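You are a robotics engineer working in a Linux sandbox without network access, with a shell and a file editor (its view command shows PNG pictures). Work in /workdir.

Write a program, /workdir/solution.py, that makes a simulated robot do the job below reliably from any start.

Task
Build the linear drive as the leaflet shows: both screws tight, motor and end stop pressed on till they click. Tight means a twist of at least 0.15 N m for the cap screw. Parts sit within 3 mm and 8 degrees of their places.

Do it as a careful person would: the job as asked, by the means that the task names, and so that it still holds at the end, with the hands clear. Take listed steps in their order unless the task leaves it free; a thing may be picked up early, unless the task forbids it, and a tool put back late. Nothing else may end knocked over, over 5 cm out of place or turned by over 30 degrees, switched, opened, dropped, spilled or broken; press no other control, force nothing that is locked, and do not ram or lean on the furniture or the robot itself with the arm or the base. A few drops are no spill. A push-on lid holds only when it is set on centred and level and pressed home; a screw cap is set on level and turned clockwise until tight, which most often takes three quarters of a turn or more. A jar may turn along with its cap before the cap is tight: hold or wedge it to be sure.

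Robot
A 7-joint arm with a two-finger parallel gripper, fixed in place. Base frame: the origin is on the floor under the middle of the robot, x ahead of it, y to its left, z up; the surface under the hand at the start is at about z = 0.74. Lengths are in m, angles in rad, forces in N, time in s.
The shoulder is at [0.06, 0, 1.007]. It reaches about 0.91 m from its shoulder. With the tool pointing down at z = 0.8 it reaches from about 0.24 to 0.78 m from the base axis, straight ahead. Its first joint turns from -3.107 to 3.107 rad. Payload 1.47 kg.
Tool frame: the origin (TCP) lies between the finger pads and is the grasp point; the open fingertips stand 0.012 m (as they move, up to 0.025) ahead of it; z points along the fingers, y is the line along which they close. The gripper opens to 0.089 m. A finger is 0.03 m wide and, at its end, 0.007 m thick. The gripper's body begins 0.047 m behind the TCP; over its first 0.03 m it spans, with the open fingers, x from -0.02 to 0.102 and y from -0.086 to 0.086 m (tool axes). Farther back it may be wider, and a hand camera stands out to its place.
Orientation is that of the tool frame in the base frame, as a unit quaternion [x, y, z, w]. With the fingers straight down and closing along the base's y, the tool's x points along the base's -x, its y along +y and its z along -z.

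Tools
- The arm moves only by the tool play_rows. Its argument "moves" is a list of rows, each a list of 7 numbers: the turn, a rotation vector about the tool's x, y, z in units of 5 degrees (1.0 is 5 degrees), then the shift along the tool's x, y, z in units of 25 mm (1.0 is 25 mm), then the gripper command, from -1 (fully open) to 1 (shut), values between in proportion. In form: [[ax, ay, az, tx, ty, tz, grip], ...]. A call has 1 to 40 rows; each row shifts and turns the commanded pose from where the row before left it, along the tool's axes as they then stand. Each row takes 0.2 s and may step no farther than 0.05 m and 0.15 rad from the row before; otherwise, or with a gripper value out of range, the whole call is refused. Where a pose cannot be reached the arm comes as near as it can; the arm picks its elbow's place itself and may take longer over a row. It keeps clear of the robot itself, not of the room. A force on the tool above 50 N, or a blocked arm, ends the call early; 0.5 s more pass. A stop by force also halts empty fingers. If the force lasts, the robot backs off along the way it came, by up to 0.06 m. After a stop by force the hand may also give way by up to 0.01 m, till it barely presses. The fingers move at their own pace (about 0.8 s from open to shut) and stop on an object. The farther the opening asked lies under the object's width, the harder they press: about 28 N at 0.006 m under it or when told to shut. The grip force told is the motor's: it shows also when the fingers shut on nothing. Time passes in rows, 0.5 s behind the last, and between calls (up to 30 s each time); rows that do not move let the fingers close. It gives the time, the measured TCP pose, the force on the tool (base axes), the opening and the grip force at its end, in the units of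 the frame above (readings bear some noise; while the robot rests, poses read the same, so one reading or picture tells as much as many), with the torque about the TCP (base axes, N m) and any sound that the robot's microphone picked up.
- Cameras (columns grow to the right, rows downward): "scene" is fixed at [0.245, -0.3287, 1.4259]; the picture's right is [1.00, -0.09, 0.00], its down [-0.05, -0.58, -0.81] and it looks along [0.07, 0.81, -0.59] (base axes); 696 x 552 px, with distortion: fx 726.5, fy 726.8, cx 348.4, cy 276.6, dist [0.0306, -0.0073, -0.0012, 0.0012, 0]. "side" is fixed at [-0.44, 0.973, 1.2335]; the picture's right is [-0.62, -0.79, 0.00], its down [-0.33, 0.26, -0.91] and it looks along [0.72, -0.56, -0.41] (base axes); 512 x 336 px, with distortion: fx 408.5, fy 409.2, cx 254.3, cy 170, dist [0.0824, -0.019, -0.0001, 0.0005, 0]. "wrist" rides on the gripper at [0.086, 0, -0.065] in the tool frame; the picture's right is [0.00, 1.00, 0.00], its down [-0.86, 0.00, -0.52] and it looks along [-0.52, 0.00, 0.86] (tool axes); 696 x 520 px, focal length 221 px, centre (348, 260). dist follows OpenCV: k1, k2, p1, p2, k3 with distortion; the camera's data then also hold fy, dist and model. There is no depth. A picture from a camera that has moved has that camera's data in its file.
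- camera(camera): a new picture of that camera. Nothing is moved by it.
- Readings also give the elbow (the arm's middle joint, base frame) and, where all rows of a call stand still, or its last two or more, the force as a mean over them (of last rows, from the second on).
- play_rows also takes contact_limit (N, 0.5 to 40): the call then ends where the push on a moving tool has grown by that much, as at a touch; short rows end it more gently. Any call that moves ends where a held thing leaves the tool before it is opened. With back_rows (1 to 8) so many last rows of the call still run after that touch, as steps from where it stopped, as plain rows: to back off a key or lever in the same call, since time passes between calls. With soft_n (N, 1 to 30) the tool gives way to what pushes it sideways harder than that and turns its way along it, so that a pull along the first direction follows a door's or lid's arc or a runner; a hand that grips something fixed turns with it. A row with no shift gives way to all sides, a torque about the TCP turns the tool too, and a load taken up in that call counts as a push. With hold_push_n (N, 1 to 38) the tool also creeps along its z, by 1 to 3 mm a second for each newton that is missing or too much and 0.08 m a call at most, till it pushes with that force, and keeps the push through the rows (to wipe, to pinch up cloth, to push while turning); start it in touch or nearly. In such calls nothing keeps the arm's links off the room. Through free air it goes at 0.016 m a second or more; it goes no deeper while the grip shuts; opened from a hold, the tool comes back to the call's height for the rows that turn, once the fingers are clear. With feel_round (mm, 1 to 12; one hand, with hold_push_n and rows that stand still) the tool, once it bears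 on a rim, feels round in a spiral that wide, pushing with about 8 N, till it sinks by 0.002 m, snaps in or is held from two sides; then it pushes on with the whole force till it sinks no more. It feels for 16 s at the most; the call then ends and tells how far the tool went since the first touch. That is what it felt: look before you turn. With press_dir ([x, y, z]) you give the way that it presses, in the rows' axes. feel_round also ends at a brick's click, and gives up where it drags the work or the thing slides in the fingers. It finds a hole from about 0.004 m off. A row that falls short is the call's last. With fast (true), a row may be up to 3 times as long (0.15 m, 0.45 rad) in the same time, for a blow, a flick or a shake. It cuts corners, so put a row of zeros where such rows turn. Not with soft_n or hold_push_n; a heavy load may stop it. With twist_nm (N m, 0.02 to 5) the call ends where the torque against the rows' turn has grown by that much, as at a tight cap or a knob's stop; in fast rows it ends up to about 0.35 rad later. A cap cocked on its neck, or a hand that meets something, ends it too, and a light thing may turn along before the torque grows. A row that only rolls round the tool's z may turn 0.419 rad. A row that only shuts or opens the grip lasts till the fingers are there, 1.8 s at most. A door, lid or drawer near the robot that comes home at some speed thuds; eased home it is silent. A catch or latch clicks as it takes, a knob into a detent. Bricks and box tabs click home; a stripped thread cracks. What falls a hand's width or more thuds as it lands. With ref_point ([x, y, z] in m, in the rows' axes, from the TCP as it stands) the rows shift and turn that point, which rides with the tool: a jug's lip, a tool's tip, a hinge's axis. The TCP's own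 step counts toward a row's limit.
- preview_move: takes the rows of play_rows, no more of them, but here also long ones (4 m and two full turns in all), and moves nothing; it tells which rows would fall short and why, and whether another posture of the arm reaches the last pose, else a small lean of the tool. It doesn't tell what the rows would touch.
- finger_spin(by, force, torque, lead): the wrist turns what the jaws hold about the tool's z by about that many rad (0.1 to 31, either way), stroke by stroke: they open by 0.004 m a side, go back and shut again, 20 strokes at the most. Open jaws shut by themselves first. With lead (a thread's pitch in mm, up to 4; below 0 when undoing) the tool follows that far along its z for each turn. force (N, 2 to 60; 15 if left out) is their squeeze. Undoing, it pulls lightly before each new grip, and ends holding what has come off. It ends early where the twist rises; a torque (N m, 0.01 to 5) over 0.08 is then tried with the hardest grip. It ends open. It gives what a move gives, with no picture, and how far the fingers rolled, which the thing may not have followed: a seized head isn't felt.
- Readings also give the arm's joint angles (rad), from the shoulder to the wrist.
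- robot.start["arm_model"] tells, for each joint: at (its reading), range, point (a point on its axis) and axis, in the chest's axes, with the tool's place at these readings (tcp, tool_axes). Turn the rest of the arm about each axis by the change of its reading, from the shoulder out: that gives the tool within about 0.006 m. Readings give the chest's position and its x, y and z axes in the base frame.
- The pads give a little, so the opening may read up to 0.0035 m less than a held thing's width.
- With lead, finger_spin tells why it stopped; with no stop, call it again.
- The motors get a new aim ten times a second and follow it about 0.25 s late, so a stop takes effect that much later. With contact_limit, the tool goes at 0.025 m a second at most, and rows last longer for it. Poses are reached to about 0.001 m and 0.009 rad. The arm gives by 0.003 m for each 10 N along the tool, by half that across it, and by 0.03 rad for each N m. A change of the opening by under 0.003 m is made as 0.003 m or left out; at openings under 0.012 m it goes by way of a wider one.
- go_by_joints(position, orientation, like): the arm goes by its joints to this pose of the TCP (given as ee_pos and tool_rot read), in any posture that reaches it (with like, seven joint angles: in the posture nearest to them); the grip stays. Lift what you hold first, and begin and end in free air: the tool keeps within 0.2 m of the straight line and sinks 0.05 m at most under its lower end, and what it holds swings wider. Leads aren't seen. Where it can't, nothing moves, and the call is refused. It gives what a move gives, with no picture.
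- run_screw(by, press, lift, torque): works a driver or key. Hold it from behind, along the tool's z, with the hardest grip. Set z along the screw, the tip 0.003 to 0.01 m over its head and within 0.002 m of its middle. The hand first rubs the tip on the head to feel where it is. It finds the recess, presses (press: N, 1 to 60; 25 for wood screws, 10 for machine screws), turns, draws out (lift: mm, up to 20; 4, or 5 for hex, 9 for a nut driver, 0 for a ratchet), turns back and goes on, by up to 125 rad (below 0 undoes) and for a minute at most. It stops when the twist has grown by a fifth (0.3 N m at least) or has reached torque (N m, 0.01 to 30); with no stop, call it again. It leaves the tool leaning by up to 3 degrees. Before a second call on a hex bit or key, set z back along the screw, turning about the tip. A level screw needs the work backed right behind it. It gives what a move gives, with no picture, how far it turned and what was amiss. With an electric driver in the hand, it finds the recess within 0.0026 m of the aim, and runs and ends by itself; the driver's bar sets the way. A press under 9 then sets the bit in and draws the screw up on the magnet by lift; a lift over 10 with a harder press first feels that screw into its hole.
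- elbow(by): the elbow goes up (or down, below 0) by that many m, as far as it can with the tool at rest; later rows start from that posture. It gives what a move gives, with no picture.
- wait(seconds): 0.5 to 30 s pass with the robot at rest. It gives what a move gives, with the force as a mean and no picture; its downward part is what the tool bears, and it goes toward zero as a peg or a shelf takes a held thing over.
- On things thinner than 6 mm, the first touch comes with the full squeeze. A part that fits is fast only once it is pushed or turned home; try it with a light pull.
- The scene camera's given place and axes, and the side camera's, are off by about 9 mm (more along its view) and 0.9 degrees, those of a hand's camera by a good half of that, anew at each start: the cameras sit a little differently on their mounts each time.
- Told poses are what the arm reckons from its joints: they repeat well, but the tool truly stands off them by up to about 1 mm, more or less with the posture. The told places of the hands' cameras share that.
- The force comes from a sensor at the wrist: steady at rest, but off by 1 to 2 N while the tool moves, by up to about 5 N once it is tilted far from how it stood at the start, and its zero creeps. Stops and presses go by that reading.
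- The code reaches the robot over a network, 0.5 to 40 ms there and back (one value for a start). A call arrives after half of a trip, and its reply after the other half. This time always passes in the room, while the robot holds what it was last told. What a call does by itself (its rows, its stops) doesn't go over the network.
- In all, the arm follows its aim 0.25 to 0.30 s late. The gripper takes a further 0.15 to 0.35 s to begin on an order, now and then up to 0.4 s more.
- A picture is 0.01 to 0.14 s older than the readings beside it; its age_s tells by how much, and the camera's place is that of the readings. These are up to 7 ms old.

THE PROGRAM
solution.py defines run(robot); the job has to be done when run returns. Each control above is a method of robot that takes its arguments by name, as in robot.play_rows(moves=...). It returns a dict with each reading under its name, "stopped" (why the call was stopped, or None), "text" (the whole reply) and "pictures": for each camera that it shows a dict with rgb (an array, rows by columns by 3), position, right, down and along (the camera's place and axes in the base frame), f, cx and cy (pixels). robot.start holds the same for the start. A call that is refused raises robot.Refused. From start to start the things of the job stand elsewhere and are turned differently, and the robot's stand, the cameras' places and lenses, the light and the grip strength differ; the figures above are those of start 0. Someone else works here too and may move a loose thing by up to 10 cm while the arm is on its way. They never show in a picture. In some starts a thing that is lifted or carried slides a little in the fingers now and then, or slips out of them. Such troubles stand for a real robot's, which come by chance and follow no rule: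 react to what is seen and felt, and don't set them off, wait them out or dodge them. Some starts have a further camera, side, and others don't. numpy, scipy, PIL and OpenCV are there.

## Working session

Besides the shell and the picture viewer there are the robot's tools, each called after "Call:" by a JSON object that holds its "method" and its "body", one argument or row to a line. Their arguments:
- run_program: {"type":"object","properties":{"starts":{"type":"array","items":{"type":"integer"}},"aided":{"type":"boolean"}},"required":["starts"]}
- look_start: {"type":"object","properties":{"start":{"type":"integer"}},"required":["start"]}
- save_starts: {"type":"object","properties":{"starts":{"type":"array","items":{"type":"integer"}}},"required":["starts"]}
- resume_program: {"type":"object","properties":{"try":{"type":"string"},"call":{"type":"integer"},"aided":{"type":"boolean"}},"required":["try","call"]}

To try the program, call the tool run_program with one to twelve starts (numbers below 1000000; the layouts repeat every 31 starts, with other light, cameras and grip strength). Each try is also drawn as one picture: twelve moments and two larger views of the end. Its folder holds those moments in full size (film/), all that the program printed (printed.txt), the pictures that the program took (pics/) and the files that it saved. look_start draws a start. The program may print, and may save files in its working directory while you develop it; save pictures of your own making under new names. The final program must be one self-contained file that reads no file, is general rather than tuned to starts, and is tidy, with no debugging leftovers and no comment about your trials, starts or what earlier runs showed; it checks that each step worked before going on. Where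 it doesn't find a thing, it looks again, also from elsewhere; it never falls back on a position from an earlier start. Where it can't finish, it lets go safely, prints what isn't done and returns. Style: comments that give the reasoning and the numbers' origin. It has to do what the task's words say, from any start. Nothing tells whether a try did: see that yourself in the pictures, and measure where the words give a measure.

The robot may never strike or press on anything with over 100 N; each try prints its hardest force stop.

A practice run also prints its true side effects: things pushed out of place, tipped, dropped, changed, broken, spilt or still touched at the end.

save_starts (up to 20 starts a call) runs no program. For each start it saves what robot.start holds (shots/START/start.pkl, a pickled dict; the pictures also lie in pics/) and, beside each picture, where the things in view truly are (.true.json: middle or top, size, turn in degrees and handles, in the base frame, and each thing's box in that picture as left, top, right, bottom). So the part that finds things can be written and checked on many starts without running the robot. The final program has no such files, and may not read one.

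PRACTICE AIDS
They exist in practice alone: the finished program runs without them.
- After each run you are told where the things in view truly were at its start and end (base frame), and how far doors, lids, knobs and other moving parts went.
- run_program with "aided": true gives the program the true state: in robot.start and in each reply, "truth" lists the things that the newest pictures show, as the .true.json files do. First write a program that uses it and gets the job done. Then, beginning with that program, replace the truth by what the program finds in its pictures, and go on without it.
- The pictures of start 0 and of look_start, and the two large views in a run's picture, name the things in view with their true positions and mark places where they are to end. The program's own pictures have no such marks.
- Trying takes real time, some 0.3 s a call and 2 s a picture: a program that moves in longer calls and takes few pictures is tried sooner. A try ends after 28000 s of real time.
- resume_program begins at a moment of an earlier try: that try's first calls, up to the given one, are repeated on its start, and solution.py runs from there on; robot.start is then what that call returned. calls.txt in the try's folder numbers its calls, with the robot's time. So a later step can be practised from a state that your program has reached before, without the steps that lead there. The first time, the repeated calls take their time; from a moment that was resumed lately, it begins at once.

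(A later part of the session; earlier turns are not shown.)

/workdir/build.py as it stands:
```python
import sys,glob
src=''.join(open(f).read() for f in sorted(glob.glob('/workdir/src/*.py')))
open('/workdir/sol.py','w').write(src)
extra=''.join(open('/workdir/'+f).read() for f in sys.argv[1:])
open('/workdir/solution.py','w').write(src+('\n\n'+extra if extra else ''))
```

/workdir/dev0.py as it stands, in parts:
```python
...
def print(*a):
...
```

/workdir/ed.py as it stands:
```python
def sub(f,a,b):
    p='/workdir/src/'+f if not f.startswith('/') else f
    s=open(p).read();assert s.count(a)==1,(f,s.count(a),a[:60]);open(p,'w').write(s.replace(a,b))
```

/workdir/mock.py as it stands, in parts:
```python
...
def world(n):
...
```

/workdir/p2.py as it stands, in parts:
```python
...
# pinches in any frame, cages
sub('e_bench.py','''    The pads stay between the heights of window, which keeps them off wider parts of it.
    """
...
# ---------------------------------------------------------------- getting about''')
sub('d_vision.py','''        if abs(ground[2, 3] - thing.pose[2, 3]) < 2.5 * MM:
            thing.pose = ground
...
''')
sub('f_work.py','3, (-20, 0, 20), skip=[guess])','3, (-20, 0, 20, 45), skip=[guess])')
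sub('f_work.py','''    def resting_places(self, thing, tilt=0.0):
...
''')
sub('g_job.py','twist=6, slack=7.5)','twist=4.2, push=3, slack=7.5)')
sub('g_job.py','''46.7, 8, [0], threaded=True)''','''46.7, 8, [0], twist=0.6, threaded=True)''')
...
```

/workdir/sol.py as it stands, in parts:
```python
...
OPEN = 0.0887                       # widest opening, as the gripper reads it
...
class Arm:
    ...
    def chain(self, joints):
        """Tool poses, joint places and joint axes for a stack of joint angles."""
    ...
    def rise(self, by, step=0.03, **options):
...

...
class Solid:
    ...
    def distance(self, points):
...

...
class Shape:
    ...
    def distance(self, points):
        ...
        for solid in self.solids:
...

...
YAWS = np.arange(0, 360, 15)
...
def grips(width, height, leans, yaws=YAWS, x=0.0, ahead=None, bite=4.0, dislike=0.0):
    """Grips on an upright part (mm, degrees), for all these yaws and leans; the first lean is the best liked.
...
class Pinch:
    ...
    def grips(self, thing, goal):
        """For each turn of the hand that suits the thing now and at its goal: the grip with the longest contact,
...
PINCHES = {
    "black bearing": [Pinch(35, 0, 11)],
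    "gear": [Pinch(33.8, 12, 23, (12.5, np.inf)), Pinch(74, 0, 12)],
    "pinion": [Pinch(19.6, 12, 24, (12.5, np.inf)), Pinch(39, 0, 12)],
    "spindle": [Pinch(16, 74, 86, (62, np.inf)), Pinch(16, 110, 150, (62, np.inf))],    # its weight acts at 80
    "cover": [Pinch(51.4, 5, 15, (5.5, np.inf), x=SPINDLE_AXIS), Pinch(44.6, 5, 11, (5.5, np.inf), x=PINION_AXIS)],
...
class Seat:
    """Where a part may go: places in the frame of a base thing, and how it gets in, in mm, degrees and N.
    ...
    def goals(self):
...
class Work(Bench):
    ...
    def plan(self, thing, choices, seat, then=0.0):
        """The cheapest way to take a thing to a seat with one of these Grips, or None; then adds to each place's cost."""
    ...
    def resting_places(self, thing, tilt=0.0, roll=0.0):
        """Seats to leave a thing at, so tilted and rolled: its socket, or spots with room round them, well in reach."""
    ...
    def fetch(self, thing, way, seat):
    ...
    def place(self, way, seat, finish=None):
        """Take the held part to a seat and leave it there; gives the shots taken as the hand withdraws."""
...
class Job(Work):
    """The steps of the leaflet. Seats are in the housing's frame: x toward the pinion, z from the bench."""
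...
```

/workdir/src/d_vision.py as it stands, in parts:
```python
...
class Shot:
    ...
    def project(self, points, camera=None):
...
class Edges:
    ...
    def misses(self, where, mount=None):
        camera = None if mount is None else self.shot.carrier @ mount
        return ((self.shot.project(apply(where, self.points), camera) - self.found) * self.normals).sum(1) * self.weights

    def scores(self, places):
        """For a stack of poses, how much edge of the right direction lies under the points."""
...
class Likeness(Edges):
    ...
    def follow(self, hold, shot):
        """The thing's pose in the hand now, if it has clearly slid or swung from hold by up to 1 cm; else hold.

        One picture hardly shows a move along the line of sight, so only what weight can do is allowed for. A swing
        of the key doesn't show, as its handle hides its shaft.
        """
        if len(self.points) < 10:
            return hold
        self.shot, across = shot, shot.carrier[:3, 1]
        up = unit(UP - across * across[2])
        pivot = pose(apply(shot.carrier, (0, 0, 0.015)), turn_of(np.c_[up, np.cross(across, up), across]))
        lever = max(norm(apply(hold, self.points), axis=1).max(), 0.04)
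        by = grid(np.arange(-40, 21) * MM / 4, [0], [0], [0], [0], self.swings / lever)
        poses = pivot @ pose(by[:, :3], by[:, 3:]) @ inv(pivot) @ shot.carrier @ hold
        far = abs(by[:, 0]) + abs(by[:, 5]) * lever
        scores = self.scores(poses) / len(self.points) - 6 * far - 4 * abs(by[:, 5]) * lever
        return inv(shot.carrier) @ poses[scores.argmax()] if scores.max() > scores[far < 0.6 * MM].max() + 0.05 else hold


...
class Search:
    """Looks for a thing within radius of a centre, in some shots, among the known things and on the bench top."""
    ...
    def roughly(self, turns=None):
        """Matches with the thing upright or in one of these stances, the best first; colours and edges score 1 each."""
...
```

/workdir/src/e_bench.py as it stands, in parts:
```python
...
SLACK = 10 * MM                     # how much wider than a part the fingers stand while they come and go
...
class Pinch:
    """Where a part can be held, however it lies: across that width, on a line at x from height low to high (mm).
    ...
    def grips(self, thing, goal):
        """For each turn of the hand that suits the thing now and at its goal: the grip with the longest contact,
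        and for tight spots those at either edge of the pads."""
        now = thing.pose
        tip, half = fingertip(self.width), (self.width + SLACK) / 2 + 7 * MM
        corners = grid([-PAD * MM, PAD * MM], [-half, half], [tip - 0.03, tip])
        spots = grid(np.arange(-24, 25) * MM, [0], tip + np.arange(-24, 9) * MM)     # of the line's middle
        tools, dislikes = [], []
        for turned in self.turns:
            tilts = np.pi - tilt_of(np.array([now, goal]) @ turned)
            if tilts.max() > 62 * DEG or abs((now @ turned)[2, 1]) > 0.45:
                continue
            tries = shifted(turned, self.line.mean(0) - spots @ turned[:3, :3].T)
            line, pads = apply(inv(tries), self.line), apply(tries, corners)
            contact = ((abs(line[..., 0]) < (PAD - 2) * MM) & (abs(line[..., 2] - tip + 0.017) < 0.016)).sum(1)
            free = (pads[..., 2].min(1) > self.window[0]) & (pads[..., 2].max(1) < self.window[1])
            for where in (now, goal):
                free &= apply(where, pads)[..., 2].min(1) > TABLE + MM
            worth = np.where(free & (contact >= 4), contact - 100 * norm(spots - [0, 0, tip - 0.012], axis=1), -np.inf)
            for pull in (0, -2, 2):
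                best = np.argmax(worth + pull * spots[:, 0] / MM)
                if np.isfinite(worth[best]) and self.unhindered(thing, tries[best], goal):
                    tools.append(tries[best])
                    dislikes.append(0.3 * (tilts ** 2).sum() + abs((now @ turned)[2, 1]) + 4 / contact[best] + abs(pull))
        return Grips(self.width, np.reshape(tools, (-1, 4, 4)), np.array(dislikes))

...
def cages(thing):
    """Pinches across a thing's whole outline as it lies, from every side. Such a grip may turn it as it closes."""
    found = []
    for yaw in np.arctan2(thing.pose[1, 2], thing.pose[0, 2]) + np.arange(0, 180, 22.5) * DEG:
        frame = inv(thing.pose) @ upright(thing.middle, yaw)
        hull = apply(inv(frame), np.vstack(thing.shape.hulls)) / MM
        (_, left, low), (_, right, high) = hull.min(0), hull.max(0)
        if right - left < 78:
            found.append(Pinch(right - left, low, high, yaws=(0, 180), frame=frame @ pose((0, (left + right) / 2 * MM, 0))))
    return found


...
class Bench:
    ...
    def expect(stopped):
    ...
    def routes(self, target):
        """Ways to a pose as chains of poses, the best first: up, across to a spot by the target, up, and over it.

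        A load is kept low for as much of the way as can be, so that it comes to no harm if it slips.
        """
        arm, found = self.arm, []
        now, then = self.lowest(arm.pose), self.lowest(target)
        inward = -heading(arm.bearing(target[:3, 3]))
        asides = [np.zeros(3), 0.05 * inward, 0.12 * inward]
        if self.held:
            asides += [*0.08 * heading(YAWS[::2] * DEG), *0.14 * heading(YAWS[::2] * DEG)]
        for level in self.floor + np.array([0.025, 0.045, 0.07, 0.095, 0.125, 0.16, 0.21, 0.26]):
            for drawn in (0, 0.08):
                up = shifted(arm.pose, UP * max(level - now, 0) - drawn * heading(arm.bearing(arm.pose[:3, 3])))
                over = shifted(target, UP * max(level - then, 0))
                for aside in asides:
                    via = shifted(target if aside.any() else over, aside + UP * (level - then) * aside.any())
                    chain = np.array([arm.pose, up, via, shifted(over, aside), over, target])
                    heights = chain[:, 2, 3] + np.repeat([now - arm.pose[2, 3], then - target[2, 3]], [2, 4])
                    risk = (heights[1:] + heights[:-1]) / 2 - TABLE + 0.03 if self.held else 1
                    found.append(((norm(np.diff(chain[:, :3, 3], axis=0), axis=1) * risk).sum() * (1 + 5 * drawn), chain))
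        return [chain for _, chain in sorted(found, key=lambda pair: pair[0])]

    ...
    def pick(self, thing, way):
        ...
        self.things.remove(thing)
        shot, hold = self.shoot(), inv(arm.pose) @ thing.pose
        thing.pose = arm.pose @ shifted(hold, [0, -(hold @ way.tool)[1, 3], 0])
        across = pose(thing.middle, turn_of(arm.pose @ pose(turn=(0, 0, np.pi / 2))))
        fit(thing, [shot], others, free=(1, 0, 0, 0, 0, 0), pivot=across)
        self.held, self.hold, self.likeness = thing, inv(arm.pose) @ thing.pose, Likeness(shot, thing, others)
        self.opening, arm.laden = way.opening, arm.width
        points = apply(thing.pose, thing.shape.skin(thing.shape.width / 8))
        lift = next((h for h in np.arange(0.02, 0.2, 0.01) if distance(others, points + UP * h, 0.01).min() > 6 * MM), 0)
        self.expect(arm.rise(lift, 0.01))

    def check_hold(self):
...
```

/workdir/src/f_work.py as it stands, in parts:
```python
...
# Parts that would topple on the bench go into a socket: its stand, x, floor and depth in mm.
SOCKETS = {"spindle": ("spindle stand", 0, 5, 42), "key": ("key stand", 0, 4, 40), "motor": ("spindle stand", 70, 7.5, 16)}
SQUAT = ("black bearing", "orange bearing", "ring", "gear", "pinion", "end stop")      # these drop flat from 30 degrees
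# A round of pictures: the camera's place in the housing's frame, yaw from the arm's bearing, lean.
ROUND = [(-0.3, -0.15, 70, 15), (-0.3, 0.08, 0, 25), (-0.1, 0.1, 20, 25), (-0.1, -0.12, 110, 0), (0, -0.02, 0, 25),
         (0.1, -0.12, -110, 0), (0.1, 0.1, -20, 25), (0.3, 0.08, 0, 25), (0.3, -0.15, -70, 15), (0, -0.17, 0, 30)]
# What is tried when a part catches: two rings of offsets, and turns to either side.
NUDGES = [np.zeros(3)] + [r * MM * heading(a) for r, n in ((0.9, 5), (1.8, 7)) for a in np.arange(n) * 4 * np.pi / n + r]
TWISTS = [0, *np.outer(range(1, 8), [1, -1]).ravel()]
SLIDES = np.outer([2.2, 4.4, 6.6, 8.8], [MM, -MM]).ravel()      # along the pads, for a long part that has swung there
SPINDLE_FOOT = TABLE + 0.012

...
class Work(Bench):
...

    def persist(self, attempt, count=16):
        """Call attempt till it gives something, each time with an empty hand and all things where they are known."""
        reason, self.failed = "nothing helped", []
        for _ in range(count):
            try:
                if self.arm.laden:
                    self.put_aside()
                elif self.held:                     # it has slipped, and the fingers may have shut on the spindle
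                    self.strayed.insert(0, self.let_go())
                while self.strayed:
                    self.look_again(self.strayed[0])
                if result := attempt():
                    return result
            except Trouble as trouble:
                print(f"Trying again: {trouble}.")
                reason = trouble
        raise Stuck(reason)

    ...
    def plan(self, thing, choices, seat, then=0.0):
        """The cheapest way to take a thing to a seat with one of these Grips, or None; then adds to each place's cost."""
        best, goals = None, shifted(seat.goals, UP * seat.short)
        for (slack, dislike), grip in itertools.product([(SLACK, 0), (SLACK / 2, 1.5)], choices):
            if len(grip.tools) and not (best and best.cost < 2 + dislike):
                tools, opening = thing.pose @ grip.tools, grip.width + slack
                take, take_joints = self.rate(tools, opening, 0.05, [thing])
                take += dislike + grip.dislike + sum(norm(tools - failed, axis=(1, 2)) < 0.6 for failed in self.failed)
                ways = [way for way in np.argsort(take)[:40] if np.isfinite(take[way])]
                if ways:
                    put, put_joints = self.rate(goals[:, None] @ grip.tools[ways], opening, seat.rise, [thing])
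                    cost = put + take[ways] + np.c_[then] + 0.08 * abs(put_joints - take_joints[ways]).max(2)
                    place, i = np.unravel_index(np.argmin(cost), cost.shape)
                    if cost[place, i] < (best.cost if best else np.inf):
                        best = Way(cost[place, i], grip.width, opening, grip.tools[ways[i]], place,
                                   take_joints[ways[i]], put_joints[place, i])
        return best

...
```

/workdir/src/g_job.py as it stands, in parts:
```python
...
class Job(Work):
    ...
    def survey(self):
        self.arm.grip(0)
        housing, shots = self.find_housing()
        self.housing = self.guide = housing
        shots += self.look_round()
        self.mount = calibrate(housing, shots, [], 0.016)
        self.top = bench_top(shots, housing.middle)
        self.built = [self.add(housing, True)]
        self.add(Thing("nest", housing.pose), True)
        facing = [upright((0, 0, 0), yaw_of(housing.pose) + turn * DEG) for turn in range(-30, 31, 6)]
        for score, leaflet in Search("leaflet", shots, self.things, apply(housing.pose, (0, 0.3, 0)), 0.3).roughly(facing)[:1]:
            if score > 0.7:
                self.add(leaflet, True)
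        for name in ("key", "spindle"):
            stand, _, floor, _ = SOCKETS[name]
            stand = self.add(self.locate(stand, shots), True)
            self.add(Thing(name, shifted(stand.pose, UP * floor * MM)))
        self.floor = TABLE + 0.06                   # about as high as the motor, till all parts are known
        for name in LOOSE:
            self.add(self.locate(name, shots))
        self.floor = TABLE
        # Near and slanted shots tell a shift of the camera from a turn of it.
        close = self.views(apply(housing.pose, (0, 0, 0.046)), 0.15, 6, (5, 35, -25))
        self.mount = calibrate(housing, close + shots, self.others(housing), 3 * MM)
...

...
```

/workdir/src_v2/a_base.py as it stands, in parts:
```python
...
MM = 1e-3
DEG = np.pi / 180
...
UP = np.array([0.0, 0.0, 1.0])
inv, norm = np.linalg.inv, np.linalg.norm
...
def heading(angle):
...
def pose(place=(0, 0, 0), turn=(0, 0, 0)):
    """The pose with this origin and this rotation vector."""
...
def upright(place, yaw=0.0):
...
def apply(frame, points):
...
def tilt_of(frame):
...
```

```bash
cd /workdir && cp -r src src_v3 && cat > p3.py <<'EOF'
from ed import sub
sub('d_vision.py','''        return ((self.shot.project(apply(where, self.points), camera) - self.found) * self.normals).sum(1) * self.weights
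''','''        pixels = self.shot.project(apply(where, self.points), camera)
        return ((pixels - self.found) * self.normals).sum(1) * self.weights
''')
sub('d_vision.py','''        return inv(shot.carrier) @ poses[scores.argmax()] if scores.max() > scores[far < 0.6 * MM].max() + 0.05 else hold
''','''        clearly = scores.max() > scores[far < 0.6 * MM].max() + 0.05
        return inv(shot.carrier) @ poses[scores.argmax()] if clearly else hold
''')
sub('e_bench.py','''            tilts = np.pi - tilt_of(np.array([now, goal]) @ turned)
            if tilts.max() > 62 * DEG or abs((now @ turned)[2, 1]) > 0.45:
''','''            tilts, skew = np.pi - tilt_of(np.array([now, goal]) @ turned), abs((now @ turned)[2, 1])
            if tilts.max() > 62 * DEG or skew > 0.45:           # the hand's body or one finger would meet the bench
''')
sub('e_bench.py','''0.3 * (tilts ** 2).sum() + abs((now @ turned)[2, 1]) + 4''','''0.3 * (tilts ** 2).sum() + skew + 4''')
sub('e_bench.py','''        if right - left < 78:
            found.append(Pinch(right - left, low, high, yaws=(0, 180), frame=frame @ pose((0, (left + right) / 2 * MM, 0))))
''','''        if (right - left) * MM + SLACK < OPEN:
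            centred = frame @ pose((0, (left + right) / 2 * MM, 0))
            found.append(Pinch(right - left, low, high, yaws=(0, 180), frame=centred))
''')
sub('e_bench.py','''                    found.append(((norm(np.diff(chain[:, :3, 3], axis=0), axis=1) * risk).sum() * (1 + 5 * drawn), chain))
''','''                    legs = norm(np.diff(chain[:, :3, 3], axis=0), axis=1)
                    found.append(((legs * risk).sum() * (1 + 5 * drawn), chain))
''')
sub('e_bench.py','''        lift = next((h for h in np.arange(0.02, 0.2, 0.01) if distance(others, points + UP * h, 0.01).min() > 6 * MM), 0)
        self.expect(arm.rise(lift, 0.01))
''','''        clear = (h for h in np.arange(0.02, 0.2, 0.01) if distance(others, points + UP * h, 0.01).min() > 6 * MM)
        self.expect(arm.rise(next(clear, 0), 0.01))
''')
sub('f_work.py','''SOCKETS = {"spindle": ("spindle stand", 0, 5, 42), "key": ("key stand", 0, 4, 40), "motor": ("spindle stand", 70, 7.5, 16)}
''','''SOCKETS = {"spindle": ("spindle stand", 0, 5, 42), "key": ("key stand", 0, 4, 40),
           "motor": ("spindle stand", 70, 7.5, 16)}
''')
sub('f_work.py','''# What is tried when a part catches: two rings of offsets, and turns to either side.
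NUDGES = [np.zeros(3)] + [r * MM * heading(a) for r, n in ((0.9, 5), (1.8, 7)) for a in np.arange(n) * 4 * np.pi / n + r]
TWISTS = [0, *np.outer(range(1, 8), [1, -1]).ravel()]
SLIDES = np.outer([2.2, 4.4, 6.6, 8.8], [MM, -MM]).ravel()      # along the pads, for a long part that has swung there
''','''# What is tried when a part catches: two rings of offsets, a little over an aim's step apart; turns to either side,
# enough to cover the 60 degrees of a hexagon; and shifts along the pads, for a long part that has swung between them.
NUDGES = [np.zeros(3)] + [radius * MM * heading(angle) for radius, count in ((0.9, 5), (1.8, 7))
                          for angle in np.arange(count) * 4 * np.pi / count + radius]
TWISTS = [0, *np.outer(range(1, 8), [1, -1]).ravel()]
SLIDES = np.outer([2.2, 4.4, 6.6, 8.8], [MM, -MM]).ravel()
''')
sub('f_work.py','''"""The cheapest way to take a thing to a seat with one of these Grips, or None; then adds to each place's cost."""''',
'''"""The cheapest Way to take a thing to a seat with one of these Grips, or None; then is each place's toll."""''')
sub('f_work.py','def persist(self, attempt, count=16):','def persist(self, attempt, count=24):')
sub('g_job.py','''        for score, leaflet in Search("leaflet", shots, self.things, apply(housing.pose, (0, 0.3, 0)), 0.3).roughly(facing)[:1]:
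''','''        behind = apply(housing.pose, (0, 0.3, 0))
        for score, leaflet in Search("leaflet", shots, self.things, behind, 0.3).roughly(facing)[:1]:
''')
EOF
python p3.py && python build.py && awk 'length>120 {print FILENAME":"FNR": "length": "$0}' src/*.py; head -c 600 src/a_base.py; export OMP_NUM_THREADS=1 OPENBLAS_NUM_THREADS=1; (timeout 400 python mock.py "[0,7]" > m1.txt 2>&1 &); timeout 400 python mock.py "[11,22]"; cat m1.txt
```

```text
import collections
import contextlib
import functools
import itertools

import cv2
import numpy as np
from scipy.optimize import least_squares
from scipy.spatial import ConvexHull
from scipy.spatial.transform import Rotation

MM = 1e-3
DEG = np.pi / 180
TABLE = 0.74                        # height of the bench top, from the task
UP = np.array([0.0, 0.0, 1.0])
inv, norm = np.linalg.inv, np.linalg.norm


class Trouble(Exception):
    """A step went wrong in a way that a fresh look and another try may mend."""


class Stuck(Exception):
    """The job can't be finished."""


# --------------------11 >scre:1.9 >scre:1.4 | 65s 
22 >cove:1.3 | 88s 
0 | 56s 
```

```bash
cd /workdir && cat > xf.py <<'EOF'
# ---- forced branches (dev only)
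_S=int(_os.getcwd().split('start')[1].split('_')[0]) if 'runs' in _os.getcwd() else -1
def _lay_nut(s):
    t=[x for x in s.things if x.name=='half nut'][_S%2]
    for seat in s.resting_places(t):
        places=upright((0,0,0),YAWS*DEG)@pose((0,0,.008))@pose(turn=(0,-np.pi/2,0))@pose((0,0,-.013))
        seat2=Seat(seat.base,places,20,slack=1.5)
        way=s.plan(t,[PINCHES['half nut'][0].grips(t,seat2.goals[0])],seat2)
        if way:
            log('   FORCED lay half nut');s.fetch(t,way,seat2);s.place(way,seat2);s.strayed.append(t);return True
    log('   FORCED lay: no plan');return True
if _S in (205,212,191):
    _hn=Job.half_nuts
    def _hn2(s):
        s.persist(lambda:_lay_nut(s));_hn(s)
    Job.half_nuts=_hn2
EOF
cat > t48.py <<'EOF'
from mock import *
import os
src=open('xf.py').read().split('def _lay_nut')[1].split('if _S in')[0]
log=print
for n in (19,26,5):
    _S=n+186
    exec('def _lay_nut'+src)
    j=world(n);print(n,_lay_nut(j),j.out,[ (round(tilt_of(t.pose)/DEG),t.pose[2,0].round(2),round(t.bottom,4)) for t in j.things if t.name=='half nut'])
EOF
python - <<'EOF'
from ed import sub
sub('a_base.py','import collections\n','''"""Builds the linear drive of the leaflet.

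Every part and fixture has a shape. Laying these shapes on the hand camera's pictures tells where the things are, and
the same shapes tell which grips and ways leave room for the hand. Parts go in by feel, and each step is checked by
touch, sound or a picture; a part that has slipped or has been moved is found again, set upright and taken anew.
"""
import collections
''')
EOF
python build.py && python t48.py
```

```text
   FORCED lay half nut
19 True ['half:1.0'] [(0, np.float64(0.0), np.float64(0.74)), (90, np.float64(1.0), np.float64(0.748))]
   FORCED lay half nut
26 True ['half:1.1'] [(0, np.float64(0.0), np.float64(0.74)), (90, np.float64(1.0), np.float64(0.748))]
   FORCED lay half nut
5 True ['half:1.3'] [(0, np.float64(0.0), np.float64(0.74)), (90, np.float64(1.0), np.float64(0.748))]
```

```bash
cd /workdir && python build.py dev.py x2.py xf.py
```

```text
(no output)
```

Call:
{"method": "run_program", "body": {
  "starts": [205,207,209,211,212,213,214,191,193,197,208,216],
  "aided": true
}}

```text
start 205: the program ran to its end; ended at 2933 s after 1867 calls; force stops 0; side effects: none; picture: runs/039_start205/film.png
truly, at the start (base frame, m): small black ball bearing middle [0.447, 0.515, 0.745], turned -68.0 degrees; white gear wheel middle [0.606, 0.483, 0.751], turned -105.0 degrees; brass pinion middle [0.46, 0.206, 0.752], turned 48.0 degrees; short threaded spindle middle [0.69, 0.04, 0.835], turned -90.0 degrees; blue housing cover middle [0.754, 0.405, 0.748], turned -86.0 degrees; large orange ball bearing middle [0.585, 0.369, 0.746], turned -172.0 degrees; red buffer ring middle [0.489, 0.082, 0.745], turned -171.0 degrees; bronze half nut middle [0.44, -0.086, 0.753], turned 40.0 degrees; bronze half nut middle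 [0.453, -0.157, 0.753], turned -152.0 degrees; green nut carriage middle [0.538, 0.276, 0.757], turned 14.0 degrees; cap screw middle [0.416, 0.137, 0.75], turned -132.0 degrees; cap screw middle [0.539, -0.154, 0.75], turned -16.0 degrees; yellow end stop middle [0.775, 0.17, 0.749], turned 164.0 degrees; black motor middle [0.428, 0.001, 0.778], turned -8.0 degrees; gear housing middle [0.63, 0.2, 0.77], turned -90.0 degrees
truly, at the end (base frame, m): small black ball bearing middle [0.63, 0.223, 0.764], turned -81.0 degrees; white gear wheel middle [0.63, 0.221, 0.781], turned -151.0 degrees; brass pinion middle [0.63, 0.168, 0.777], turned 15.0 degrees; short threaded spindle middle [0.63, 0.214, 0.849], turned -92.0 degrees; blue housing cover middle [0.63, 0.2, 0.801], turned -90.0 degrees; large orange ball bearing middle [0.585, 0.369, 0.746], turned -172.0 degrees; red buffer ring middle [0.488, 0.081, 0.745], turned -172.0 degrees; bronze half nut middle [0.44, -0.086, 0.753], turned 40.0 degrees; bronze half nut middle [0.453, -0.157, 0.753], turned -152.0 degrees; green nut carriage middle [0.538, 0.276, 0.757], turned 14.0 degrees; cap screw middle [0.593, 0.256, 0.808], turned -98.0 degrees; cap screw middle [0.667, 0.142, 0.79], turned 9.0 degrees; yellow end stop middle [0.775, 0.17, 0.749], turned 164.0 degrees; black motor middle [0.429, 0.001, 0.778], turned -10.0 degrees; gear housing middle [0.63, 0.202, 0.776], turned -90.0 degrees; tee handled hex key middle [0.398, 0.159, 0.749], turned 179.0 degrees
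Trying again: the hand met something.
Trying again: a part has slipped out of the fingers.
Trying again: the hand met something.
Trying again: the hand met something.
Trying again: the hand met something.
Trying again: the hand met something.
Trying again: the hand met something.
Trying again: the hand met something.
Trying again: the hand met something.
Trying again: the hand met something.
Trying again: the hand met something.
Trying again: the hand met something.
Trying again: the hand met something.
Trying again: the hand met something.
Trying again: the hand met something.
Trying again: the hand met something.
Trying again: the hand met something.
Trying again: the hand met something.
Trying again: the hand met something.
Trying again: the key has slid in the fingers or misses the screw, which is not tight.
Trying again: the key won't go home.
Trying again: the hand met something.
Trying again: a part has slipped out of the fingers.
Stopped: a part has slipped out of the fingers. Not done: tightening the screws, the orange bearing, the ring, the half nuts, the carriage, the motor, the end stop.

start 207: the program ran to its end; ended at 1361 s after 832 calls; force stops 0; side effects: none; picture: runs/039_start207/film.png
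truly, at the start (base frame, m): small black ball bearing middle [0.655, -0.038, 0.745], turned -150.0 degrees; white gear wheel middle [0.361, 0.28, 0.751], turned -27.0 degrees; brass pinion middle [0.657, 0.161, 0.752], turned 97.0 degrees; short threaded spindle middle [0.59, -0.11, 0.835], turned -90.0 degrees; blue housing cover middle [0.626, 0.328, 0.748], turned 60.0 degrees; large orange ball bearing middle [0.373, 0.004, 0.746], turned 66.0 degrees; red buffer ring middle [0.335, -0.084, 0.745], turned -64.0 degrees; bronze half nut middle [0.417, 0.103, 0.753], turned -27.0 degrees; bronze half nut middle [0.329, 0.097, 0.753], turned -94.0 degrees; green nut carriage middle [0.518, -0.096, 0.757], turned -90.0 degrees; cap screw middle [0.67, -0.191, 0.75], turned 128.0 degrees; cap screw middle [0.44, 0.032, 0.75], turned -19.0 degrees; yellow end stop middle [0.738, -0.252, 0.749], turned -168.0 degrees; black motor middle [0.687, 0.056, 0.778], turned -132.0 degrees; gear housing middle [0.53, 0.05, 0.77], turned -90.0 degrees
truly, at the end (base frame, m): small black ball bearing middle [0.53, 0.071, 0.756], turned -134.0 degrees; white gear wheel middle [0.53, 0.071, 0.773], turned -39.0 degrees; brass pinion middle [0.53, 0.017, 0.774], turned 55.0 degrees; short threaded spindle middle [0.53, 0.071, 0.841], turned -97.0 degrees; blue housing cover middle [0.53, 0.051, 0.795], turned -90.0 degrees; large orange ball bearing middle [0.531, 0.071, 0.802], turned 65.0 degrees; red buffer ring middle [0.531, 0.071, 0.813], turned -4.0 degrees; bronze half nut middle [0.523, 0.071, 0.831], turned -180.0 degrees; bronze half nut middle [0.538, 0.071, 0.831], turned 1.0 degrees; green nut carriage middle [0.531, 0.071, 0.835], turned -91.0 degrees; cap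 screw middle [0.493, 0.108, 0.789], turned 125.0 degrees; cap screw middle [0.567, -0.007, 0.789], turned -74.0 degrees; yellow end stop middle [0.53, 0.071, 0.929], turned -94.0 degrees; black motor middle [0.53, 0.018, 0.815], turned -104.0 degrees; gear housing middle [0.53, 0.051, 0.77], turned -90.0 degrees; tee handled hex key middle [0.494, -0.204, 0.798], turned -90.0 degrees
Trying again: the orange bearing is not where it was.
The linear drive is built.

start 209: the program ran to its end; ended at 1391 s after 862 calls; force stops 0; side effects: none; picture: runs/039_start209/film.png
truly, at the start (base frame, m): small black ball bearing middle [0.499, 0.528, 0.745], turned 21.0 degrees; white gear wheel middle [0.136, 0.39, 0.751], turned 57.0 degrees; brass pinion middle [0.306, 0.645, 0.752], turned 92.0 degrees; short threaded spindle middle [0.495, 0.41, 0.835], turned -45.0 degrees; blue housing cover middle [0.166, 0.644, 0.748], turned -130.0 degrees; large orange ball bearing middle [0.092, 0.504, 0.746], turned -51.0 degrees; red buffer ring middle [0.359, 0.214, 0.745], turned -159.0 degrees; bronze half nut middle [0.02, 0.654, 0.753], turned 108.0 degrees; bronze half nut middle [0.474, 0.604, 0.753], turned -87.0 degrees; green nut carriage middle [0.198, 0.46, 0.757], turned -105.0 degrees; cap screw middle [0.659, 0.431, 0.75], turned 56.0 degrees; cap screw middle [0.607, 0.372, 0.75], turned -75.0 degrees; yellow end stop middle [0.249, 0.405, 0.749], turned 14.0 degrees; black motor middle [0.295, 0.245, 0.778], turned 32.0 degrees; tee handled hex key middle [0.495, 0.276, 0.798], turned -45.0 degrees; gear housing middle [0.339, 0.481, 0.77], turned -45.0 degrees
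truly, at the end (base frame, m): small black ball bearing middle [0.325, 0.495, 0.756], turned -9.0 degrees; white gear wheel middle [0.325, 0.495, 0.773], turned 93.0 degrees; brass pinion middle [0.362, 0.457, 0.774], turned 103.0 degrees; short threaded spindle middle [0.325, 0.495, 0.841], turned -25.0 degrees; blue housing cover middle [0.339, 0.481, 0.795], turned -45.0 degrees; large orange ball bearing middle [0.325, 0.495, 0.802], turned -53.0 degrees; red buffer ring middle [0.325, 0.496, 0.813], turned -160.0 degrees; bronze half nut middle [0.331, 0.501, 0.831], turned 45.0 degrees; bronze half nut middle [0.32, 0.49, 0.831], turned -136.0 degrees; green nut carriage middle [0.326, 0.496, 0.835], turned -46.0 degrees; cap screw middle [0.273, 0.496, 0.789], turned 32.0 degrees; cap screw middle [0.406, 0.466, 0.789], turned -101.0 degrees; yellow end stop middle [0.326, 0.496, 0.928], turned 34.0 degrees; black motor middle [0.362, 0.457, 0.815], turned 1.0 degrees; gear housing middle [0.339, 0.481, 0.77], turned -45.0 degrees; tee handled hex key middle [0.495, 0.277, 0.798], turned -45.0 degrees
Trying again: the fingers did not close on the gear.
Trying again: a part has slipped out of the fingers.
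The linear drive is built.

start 211: the program ran to its end; ended at 1987 s after 1211 calls; force stops 0; side effects: none; picture: runs/039_start211/film.png
truly, at the start (base frame, m): small black ball bearing middle [0.339, 0.636, 0.745], turned 77.0 degrees; white gear wheel middle [-0.002, 0.593, 0.751], turned 166.0 degrees; brass pinion middle [0.273, 0.378, 0.752], turned -77.0 degrees; short threaded spindle middle [0.495, 0.41, 0.835], turned -45.0 degrees; blue housing cover middle [0.16, 0.744, 0.748], turned -127.0 degrees; large orange ball bearing middle [0.478, 0.508, 0.746], turned 34.0 degrees; red buffer ring middle [0.063, 0.668, 0.745], turned -5.0 degrees; bronze half nut middle [0.178, 0.552, 0.753], turned 102.0 degrees; bronze half nut middle [0.439, 0.366, 0.753], turned 38.0 degrees; green nut carriage middle [0.091, 0.415, 0.757], turned -89.0 degrees; cap screw middle [0.566, 0.537, 0.75], turned -74.0 degrees; cap screw middle [0.312, 0.297, 0.75], turned 143.0 degrees; yellow end stop middle [0.293, 0.679, 0.749], turned -172.0 degrees; black motor middle [0.336, 0.242, 0.778], turned 159.0 degrees
truly, at the end (base frame, m): small black ball bearing middle [0.326, 0.495, 0.756], turned 47.0 degrees; white gear wheel middle [0.326, 0.495, 0.773], turned 156.0 degrees; brass pinion middle [0.363, 0.457, 0.774], turned -102.0 degrees; short threaded spindle middle [0.325, 0.494, 0.841], turned -27.0 degrees; blue housing cover middle [0.339, 0.481, 0.795], turned -45.0 degrees; large orange ball bearing middle [0.478, 0.508, 0.746], turned 34.0 degrees; red buffer ring middle [0.063, 0.668, 0.745], turned -5.0 degrees; bronze half nut middle [0.178, 0.552, 0.753], turned 102.0 degrees; bronze half nut middle [0.439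, 0.366, 0.753], turned 38.0 degrees; green nut carriage middle [0.091, 0.415, 0.757], turned -89.0 degrees; cap screw middle [0.085, 0.538, 0.75], turned -48.0 degrees; cap screw middle [0.407, 0.466, 0.797], turned -172.0 degrees; yellow end stop middle [0.293, 0.679, 0.749], turned -172.0 degrees; black motor middle [0.336, 0.242, 0.778], turned 159.0 degrees; gear housing middle [0.339, 0.481, 0.77], turned -45.0 degrees; leaflet middle [0.4, 0.798, 0.873], turned -46.0 degrees
Trying again: a part has slipped out of the fingers.
Trying again: a part has slipped out of the fingers.
Stopped: a part has slipped out of the fingers. Not done: setting in the screws, tightening the screws, the orange bearing, the ring, the half nuts, the carriage, the motor, the end stop.

start 212: the program ran to its end; ended at 1749 s after 1109 calls; force stops 0; side effects: none; picture: runs/039_start212/film.png
truly, at the start (base frame, m): small black ball bearing middle [0.214, 0.366, 0.745], turned -152.0 degrees; white gear wheel middle [0.224, 0.539, 0.751], turned -179.0 degrees; brass pinion middle [0.125, 0.473, 0.752], turned -146.0 degrees; short threaded spindle middle [0.566, 0.41, 0.835], turned -45.0 degrees; blue housing cover middle [0.287, 0.694, 0.748], turned 106.0 degrees; large orange ball bearing middle [0.275, 0.413, 0.746], turned 71.0 degrees; red buffer ring middle [0.367, 0.263, 0.745], turned -55.0 degrees; bronze half nut middle [0.274, 0.291, 0.753], turned 32.0 degrees; bronze half nut middle [0.049, 0.516, 0.753], turned -133.0 degrees; green nut carriage middle [0.362, 0.375, 0.757], turned 28.0 degrees; cap screw middle [0.432, 0.223, 0.75], turned 63.0 degrees; cap screw middle [0.431, 0.134, 0.75], turned 87.0 degrees; yellow end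 stop middle [0.398, 0.641, 0.749], turned 106.0 degrees; black motor middle [0.495, 0.58, 0.778], turned -93.0 degrees; tee handled hex key middle [0.566, 0.276, 0.798], turned -45.0 degrees
truly, at the end (base frame, m): small black ball bearing middle [0.396, 0.496, 0.756], turned -122.0 degrees; white gear wheel middle [0.396, 0.496, 0.773], turned 150.0 degrees; brass pinion middle [0.434, 0.458, 0.774], turned -166.0 degrees; short threaded spindle middle [0.397, 0.496, 0.842], turned -30.0 degrees; blue housing cover middle [0.411, 0.481, 0.795], turned -45.0 degrees; large orange ball bearing middle [0.396, 0.496, 0.802], turned 85.0 degrees; red buffer ring middle [0.396, 0.496, 0.813], turned -70.0 degrees; bronze half nut middle [0.402, 0.501, 0.831], turned 47.0 degrees; bronze half nut middle [0.391, 0.49, 0.831], turned -132.0 degrees; green nut carriage middle [0.397, 0.496, 0.835], turned -45.0 degrees; cap screw middle [0.478, 0.466, 0.789], turned 53.0 degrees; cap screw middle [0.344, 0.495, 0.789], turned 132.0 degrees; yellow end stop middle [0.398, 0.497, 0.929], turned 76.0 degrees; black motor middle [0.434, 0.458, 0.815], turned -61.0 degrees; gear housing middle [0.41, 0.481, 0.77], turned -45.0 degrees; tee handled hex key middle [0.566, 0.275, 0.798], turned -46.0 degrees
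Trying again: the key has slid in the fingers or misses the screw, which is not tight.
The linear drive is built.

start 213: the program ran to its end; ended at 1285 s after 830 calls; force stops 0; side effects: none; picture: runs/039_start213/film.png
truly, at the start (base frame, m): small black ball bearing middle [0.291, 0.388, 0.745], turned -159.0 degrees; white gear wheel middle [0.136, 0.658, 0.751], turned -111.0 degrees; brass pinion middle [0.107, 0.481, 0.752], turned -83.0 degrees; short threaded spindle middle [0.566, 0.41, 0.835], turned -45.0 degrees; blue housing cover middle [0.291, 0.685, 0.748], turned -50.0 degrees; large orange ball bearing middle [0.238, 0.543, 0.746], turned 50.0 degrees; red buffer ring middle [0.046, 0.553, 0.745], turned 22.0 degrees; bronze half nut middle [0.201, 0.422, 0.753], turned 174.0 degrees; bronze half nut middle [0.203, 0.356, 0.753], turned -37.0 degrees; green nut carriage middle [0.373, 0.298, 0.757], turned -54.0 degrees; cap screw middle [0.674, 0.521, 0.75], turned -76.0 degrees; cap screw middle [0.506, 0.357, 0.75], turned -87.0 degrees; yellow end stop middle [0.529, 0.505, 0.749], turned -38.0 degrees; black motor middle [0.46, 0.223, 0.778], turned 109.0 degrees
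truly, at the end (base frame, m): small black ball bearing middle [0.396, 0.495, 0.756], turned -128.0 degrees; white gear wheel middle [0.396, 0.496, 0.773], turned -114.0 degrees; brass pinion middle [0.434, 0.458, 0.774], turned -148.0 degrees; short threaded spindle middle [0.396, 0.495, 0.841], turned -53.0 degrees; blue housing cover middle [0.411, 0.481, 0.795], turned -45.0 degrees; large orange ball bearing middle [0.396, 0.496, 0.802], turned 36.0 degrees; red buffer ring middle [0.396, 0.495, 0.813], turned 7.0 degrees; bronze half nut middle [0.402, 0.501, 0.831], turned 45.0 degrees; bronze half nut middle [0.391, 0.49, 0.831], turned -133.0 degrees; green nut carriage middle [0.397, 0.495, 0.835], turned -46.0 degrees; cap screw middle [0.344, 0.495, 0.789], turned -81.0 degrees; cap screw middle [0.478, 0.466, 0.789], turned -81.0 degrees; yellow end stop middle [0.396, 0.495, 0.928], turned -9.0 degrees; black motor middle [0.434, 0.458, 0.815], turned 111.0 degrees; gear housing middle [0.411, 0.481, 0.77], turned -45.0 degrees; tee handled hex key middle [0.565, 0.277, 0.798], turned -45.0 degrees
Trying again: the half nut has been moved.
The linear drive is built.

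start 214: the program ran to its end; ended at 1407 s after 867 calls; force stops 0; side effects: none; picture: runs/039_start214/film.png
truly, at the start (base frame, m): small black ball bearing middle [0.273, 0.365, 0.745], turned 123.0 degrees; white gear wheel middle [0.277, 0.692, 0.751], turned 158.0 degrees; brass pinion middle [0.136, 0.747, 0.752], turned -91.0 degrees; short threaded spindle middle [0.495, 0.41, 0.835], turned -45.0 degrees; blue housing cover middle [0.017, 0.715, 0.748], turned 130.0 degrees; large orange ball bearing middle [0.417, 0.579, 0.746], turned -26.0 degrees; red buffer ring middle [0.163, 0.533, 0.745], turned 133.0 degrees; bronze half nut middle [0.115, 0.388, 0.753], turned 117.0 degrees; bronze half nut middle [0.065, 0.446, 0.753], turned -146.0 degrees; green nut carriage middle [0.334, 0.229, 0.757], turned -68.0 degrees; cap screw middle [0.483, 0.532, 0.75], turned 178.0 degrees; cap screw middle [0.464, 0.484, 0.75], turned -153.0 degrees; yellow end stop middle [0.135, 0.621, 0.749], turned -90.0 degrees; black motor middle [0.191, 0.417, 0.778], turned 86.0 degrees
truly, at the end (base frame, m): small black ball bearing middle [0.326, 0.495, 0.756], turned 109.0 degrees; white gear wheel middle [0.326, 0.495, 0.773], turned 124.0 degrees; brass pinion middle [0.363, 0.457, 0.774], turned -61.0 degrees; short threaded spindle middle [0.326, 0.495, 0.841], turned -56.0 degrees; blue housing cover middle [0.34, 0.481, 0.795], turned -45.0 degrees; large orange ball bearing middle [0.326, 0.495, 0.802], turned -56.0 degrees; red buffer ring middle [0.326, 0.495, 0.813], turned 135.0 degrees; bronze half nut middle [0.32, 0.491, 0.831], turned -139.0 degrees; bronze half nut middle [0.331, 0.501, 0.831], turned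 41.0 degrees; green nut carriage middle [0.326, 0.496, 0.835], turned -48.0 degrees; cap screw middle [0.273, 0.495, 0.789], turned 156.0 degrees; cap screw middle [0.407, 0.466, 0.789], turned 169.0 degrees; yellow end stop middle [0.327, 0.496, 0.928], turned -134.0 degrees; black motor middle [0.363, 0.457, 0.815], turned 55.0 degrees; gear housing middle [0.34, 0.481, 0.77], turned -45.0 degrees; tee handled hex key middle [0.494, 0.276, 0.798], turned -45.0 degrees
Trying again: the ring has been moved.
The linear drive is built.

start 191: the program ran to its end; ended at 1467 s after 936 calls; force stops 0; side effects: none; picture: runs/039_start191/film.png
truly, at the start (base frame, m): small black ball bearing middle [0.195, 0.421, 0.745], turned 169.0 degrees; white gear wheel middle [0.102, 0.611, 0.751], turned -170.0 degrees; brass pinion middle [0.294, 0.373, 0.752], turned -26.0 degrees; short threaded spindle middle [0.495, 0.41, 0.835], turned -45.0 degrees; blue housing cover middle [0.196, 0.721, 0.748], turned -34.0 degrees; large orange ball bearing middle [0.02, 0.494, 0.746], turned -145.0 degrees; red buffer ring middle [0.201, 0.325, 0.745], turned 35.0 degrees; bronze half nut middle [0.192, 0.505, 0.753], turned -89.0 degrees; bronze half nut middle [0.529, 0.143, 0.753], turned 123.0 degrees; green nut carriage middle [0.341, 0.229, 0.757], turned -118.0 degrees; cap screw middle [0.451, 0.544, 0.75], turned 34.0 degrees; cap screw middle [0.334, 0.322, 0.75], turned -46.0 degrees; yellow end stop middle [0.075, 0.445, 0.749], turned 82.0 degrees; black motor middle [0.366, 0.617, 0.778], turned 120.0 degrees; gear housing middle [0.339, 0.481, 0.77], turned -45.0 degrees
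truly, at the end (base frame, m): small black ball bearing middle [0.326, 0.495, 0.756], turned -176.0 degrees; white gear wheel middle [0.326, 0.495, 0.773], turned -179.0 degrees; brass pinion middle [0.363, 0.458, 0.774], turned -49.0 degrees; short threaded spindle middle [0.326, 0.496, 0.842], turned -1.0 degrees; blue housing cover middle [0.34, 0.481, 0.795], turned -45.0 degrees; large orange ball bearing middle [0.326, 0.495, 0.802], turned -144.0 degrees; red buffer ring middle [0.326, 0.495, 0.813], turned 65.0 degrees; bronze half nut middle [0.332, 0.5, 0.831], turned 40.0 degrees; bronze half nut middle [0.32, 0.49, 0.831], turned -139.0 degrees; green nut carriage middle [0.326, 0.496, 0.835], turned -43.0 degrees; cap screw middle [0.407, 0.466, 0.789], turned 12.0 degrees; cap screw middle [0.273, 0.495, 0.789], turned -24.0 degrees; yellow end stop middle [0.327, 0.497, 0.929], turned 23.0 degrees; black motor middle [0.363, 0.458, 0.815], turned 135.0 degrees; gear housing middle [0.34, 0.481, 0.77], turned -45.0 degrees; tee handled hex key middle [0.495, 0.274, 0.798], turned -45.0 degrees
The linear drive is built.

start 193: the program ran to its end; ended at 1580 s after 921 calls; force stops 0; side effects: none; picture: runs/039_start193/film.png
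truly, at the start (base frame, m): small black ball bearing middle [0.317, 0.638, 0.745], turned -17.0 degrees; white gear wheel middle [-0.034, 0.713, 0.751], turned -97.0 degrees; brass pinion middle [0.285, 0.348, 0.752], turned 150.0 degrees; short threaded spindle middle [0.46, 0.445, 0.835], turned -45.0 degrees; blue housing cover middle [0.161, 0.746, 0.748], turned -39.0 degrees; large orange ball bearing middle [0.123, 0.461, 0.746], turned 112.0 degrees; red buffer ring middle [0.171, 0.56, 0.745], turned -43.0 degrees; bronze half nut middle [0.257, 0.403, 0.753], turned 1.0 degrees; bronze half nut middle [0.047, 0.463, 0.753], turned 136.0 degrees; green nut carriage middle [0.301, 0.268, 0.757], turned 118.0 degrees; cap screw middle [0.212, 0.378, 0.75], turned -176.0 degrees; cap screw middle [0.409, 0.467, 0.745], turned 170.0 degrees; yellow end stop middle [0.405, 0.196, 0.749], turned -76.0 degrees; black motor middle [0.57, 0.495, 0.778], turned -78.0 degrees
truly, at the end (base frame, m): white gear wheel middle [0.29, 0.531, 0.773], turned -102.0 degrees; brass pinion middle [0.327, 0.493, 0.774], turned 135.0 degrees; short threaded spindle middle [0.291, 0.531, 0.841], turned -39.0 degrees; blue housing cover middle [0.304, 0.516, 0.795], turned -45.0 degrees; large orange ball bearing middle [0.29, 0.531, 0.802], turned 112.0 degrees; red buffer ring middle [0.29, 0.531, 0.813], turned -44.0 degrees; bronze half nut middle [0.296, 0.536, 0.831], turned 41.0 degrees; bronze half nut middle [0.284, 0.526, 0.831], turned -138.0 degrees; green nut carriage middle [0.29, 0.531, 0.835], turned 135.0 degrees; cap screw middle [0.371, 0.501, 0.789], turned 141.0 degrees; cap screw middle [0.238, 0.531, 0.789], turned -125.0 degrees; yellow end stop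 middle [0.291, 0.532, 0.929], turned 14.0 degrees; black motor middle [0.327, 0.493, 0.815], turned -32.0 degrees; gear housing middle [0.304, 0.516, 0.77], turned -45.0 degrees; tee handled hex key middle [0.458, 0.312, 0.798], turned -45.0 degrees; leaflet middle [0.459, 0.757, 0.873], turned -53.0 degrees
The linear drive is built.

start 197: the program ran to its end; ended at 1431 s after 911 calls; force stops 0; side effects: none; picture: runs/039_start197/film.png
truly, at the start (base frame, m): small black ball bearing middle [0.287, 0.407, 0.745], turned -151.0 degrees; white gear wheel middle [0.187, 0.503, 0.751], turned 51.0 degrees; brass pinion middle [0.378, 0.399, 0.752], turned -90.0 degrees; short threaded spindle middle [0.601, 0.445, 0.835], turned -45.0 degrees; blue housing cover middle [0.239, 0.616, 0.748], turned 144.0 degrees; large orange ball bearing middle [0.078, 0.617, 0.746], turned -179.0 degrees; red buffer ring middle [0.497, 0.196, 0.745], turned -125.0 degrees; bronze half nut middle [0.44, 0.379, 0.753], turned -30.0 degrees; bronze half nut middle [0.532, 0.264, 0.753], turned -133.0 degrees; green nut carriage middle [0.419, 0.252, 0.757], turned 29.0 degrees; cap screw middle [0.598, 0.544, 0.75], turned -73.0 degrees; cap screw middle [0.67, 0.329, 0.746], turned -14.0 degrees; yellow end stop middle [0.65, 0.587, 0.749], turned 94.0 degrees; black motor middle [0.572, 0.143, 0.778], turned 7.0 degrees; tee handled hex key middle [0.601, 0.311, 0.798], turned -45.0 degrees
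truly, at the end (base frame, m): small black ball bearing middle [0.431, 0.531, 0.756], turned -166.0 degrees; white gear wheel middle [0.431, 0.531, 0.773], turned 26.0 degrees; brass pinion middle [0.469, 0.494, 0.774], turned -119.0 degrees; short threaded spindle middle [0.431, 0.531, 0.841], turned -31.0 degrees; blue housing cover middle [0.446, 0.517, 0.795], turned -45.0 degrees; large orange ball bearing middle [0.432, 0.531, 0.802], turned 137.0 degrees; red buffer ring middle [0.432, 0.531, 0.813], turned -65.0 degrees; bronze half nut middle [0.437, 0.537, 0.831], turned 46.0 degrees; bronze half nut middle [0.426, 0.526, 0.831], turned -134.0 degrees; green nut carriage middle [0.432, 0.532, 0.835], turned 136.0 degrees; cap screw middle [0.513, 0.502, 0.789], turned -39.0 degrees; cap screw middle [0.379, 0.531, 0.789], turned -11.0 degrees; yellow end stop middle [0.432, 0.531, 0.928], turned 139.0 degrees; black motor middle [0.469, 0.493, 0.815], turned 66.0 degrees; gear housing middle [0.446, 0.517, 0.77], turned -45.0 degrees; tee handled hex key middle [0.6, 0.312, 0.798], turned -45.0 degrees
The linear drive is built.

start 208: the program ran to its end; ended at 1865 s after 1180 calls; force stops 0; side effects: none; picture: runs/039_start208/film.png
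truly, at the start (base frame, m): small black ball bearing middle [0.495, 0.134, 0.745], turned -89.0 degrees; white gear wheel middle [0.419, 0.524, 0.751], turned 111.0 degrees; brass pinion middle [0.647, 0.189, 0.752], turned 0.0 degrees; short threaded spindle middle [0.59, 0.14, 0.835], turned -90.0 degrees; blue housing cover middle [0.597, 0.624, 0.748], turned 173.0 degrees; large orange ball bearing middle [0.36, 0.376, 0.746], turned -73.0 degrees; red buffer ring middle [0.398, 0.161, 0.745], turned 127.0 degrees; bronze half nut middle [0.65, 0.38, 0.753], turned -94.0 degrees; bronze half nut middle [0.306, 0.456, 0.753], turned -112.0 degrees; green nut carriage middle [0.473, -0.098, 0.757], turned -173.0 degrees; cap screw middle [0.562, -0.02, 0.75], turned -19.0 degrees; cap screw middle [0.421, -0.002, 0.757], turned 88.0 degrees; yellow end stop middle [0.742, 0.133, 0.749], turned -6.0 degrees; black motor middle [0.731, 0.195, 0.778], turned 146.0 degrees; tee handled hex key middle [0.495, 0.045, 0.798], turned -90.0 degrees
truly, at the end (base frame, m): small black ball bearing middle [0.53, 0.32, 0.756], turned -29.0 degrees; white gear wheel middle [0.53, 0.32, 0.773], turned 96.0 degrees; brass pinion middle [0.53, 0.267, 0.774], turned 14.0 degrees; short threaded spindle middle [0.531, 0.321, 0.842], turned -83.0 degrees; blue housing cover middle [0.53, 0.3, 0.795], turned -90.0 degrees; large orange ball bearing middle [0.53, 0.32, 0.802], turned -42.0 degrees; red buffer ring middle [0.53, 0.32, 0.813], turned 172.0 degrees; bronze half nut middle [0.523, 0.32, 0.831], turned -179.0 degrees; bronze half nut middle [0.538, 0.321, 0.831], turned 1.0 degrees; green nut carriage middle [0.531, 0.32, 0.835], turned -96.0 degrees; cap screw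 middle [0.567, 0.242, 0.789], turned 1.0 degrees; cap screw middle [0.493, 0.357, 0.789], turned 164.0 degrees; yellow end stop middle [0.532, 0.322, 0.929], turned 53.0 degrees; black motor middle [0.53, 0.267, 0.815], turned -167.0 degrees; gear housing middle [0.53, 0.3, 0.77], turned -90.0 degrees; tee handled hex key middle [0.496, 0.045, 0.798], turned -90.0 degrees
Trying again: the screw won't go home.
Trying again: the key has slid in the fingers or misses the screw, which is not tight.
Trying again: a part has slipped out of the fingers.
Trying again: the fingers did not close on the half nut.
The linear drive is built.

start 216: the program ran to its end; ended at 1445 s after 871 calls; force stops 0; side effects: none; picture: runs/039_start216/film.png
truly, at the start (base frame, m): small black ball bearing middle [0.239, 0.315, 0.745], turned -42.0 degrees; white gear wheel middle [0.026, 0.664, 0.751], turned 48.0 degrees; brass pinion middle [0.134, 0.465, 0.752], turned -36.0 degrees; short threaded spindle middle [0.495, 0.41, 0.835], turned -45.0 degrees; blue housing cover middle [0.227, 0.675, 0.748], turned 126.0 degrees; large orange ball bearing middle [0.074, 0.531, 0.746], turned 115.0 degrees; red buffer ring middle [0.091, 0.408, 0.745], turned 63.0 degrees; bronze half nut middle [0.255, 0.384, 0.753], turned -84.0 degrees; bronze half nut middle [0.448, 0.52, 0.753], turned -80.0 degrees; green nut carriage middle [0.418, 0.174, 0.757], turned 73.0 degrees; cap screw middle [0.323, 0.352, 0.75], turned 116.0 degrees; cap screw middle [0.389, 0.397, 0.755], turned -63.0 degrees; yellow end stop middle [0.415, 0.333, 0.749], turned 135.0 degrees; black motor middle [0.668, 0.496, 0.778], turned -51.0 degrees
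truly, at the end (base frame, m): small black ball bearing middle [0.325, 0.495, 0.756], turned -56.0 degrees; white gear wheel middle [0.325, 0.495, 0.773], turned 32.0 degrees; brass pinion middle [0.363, 0.458, 0.774], turned -60.0 degrees; short threaded spindle middle [0.325, 0.496, 0.842], turned -29.0 degrees; blue housing cover middle [0.34, 0.482, 0.795], turned -45.0 degrees; large orange ball bearing middle [0.325, 0.496, 0.802], turned 114.0 degrees; red buffer ring middle [0.325, 0.496, 0.813], turned 64.0 degrees; bronze half nut middle [0.32, 0.491, 0.831], turned -136.0 degrees; bronze half nut middle [0.331, 0.501, 0.831], turned 43.0 degrees; green nut carriage middle [0.326, 0.496, 0.835], turned 136.0 degrees; cap screw middle [0.407, 0.467, 0.789], turned 95.0 degrees; cap screw middle [0.273, 0.495, 0.789], turned -92.0 degrees; yellow end stop middle [0.326, 0.498, 0.929], turned 180.0 degrees; black motor middle [0.363, 0.458, 0.815], turned 9.0 degrees; gear housing middle [0.339, 0.481, 0.77], turned -45.0 degrees; tee handled hex key middle [0.494, 0.275, 0.798], turned -45.0 degrees
The linear drive is built.
```

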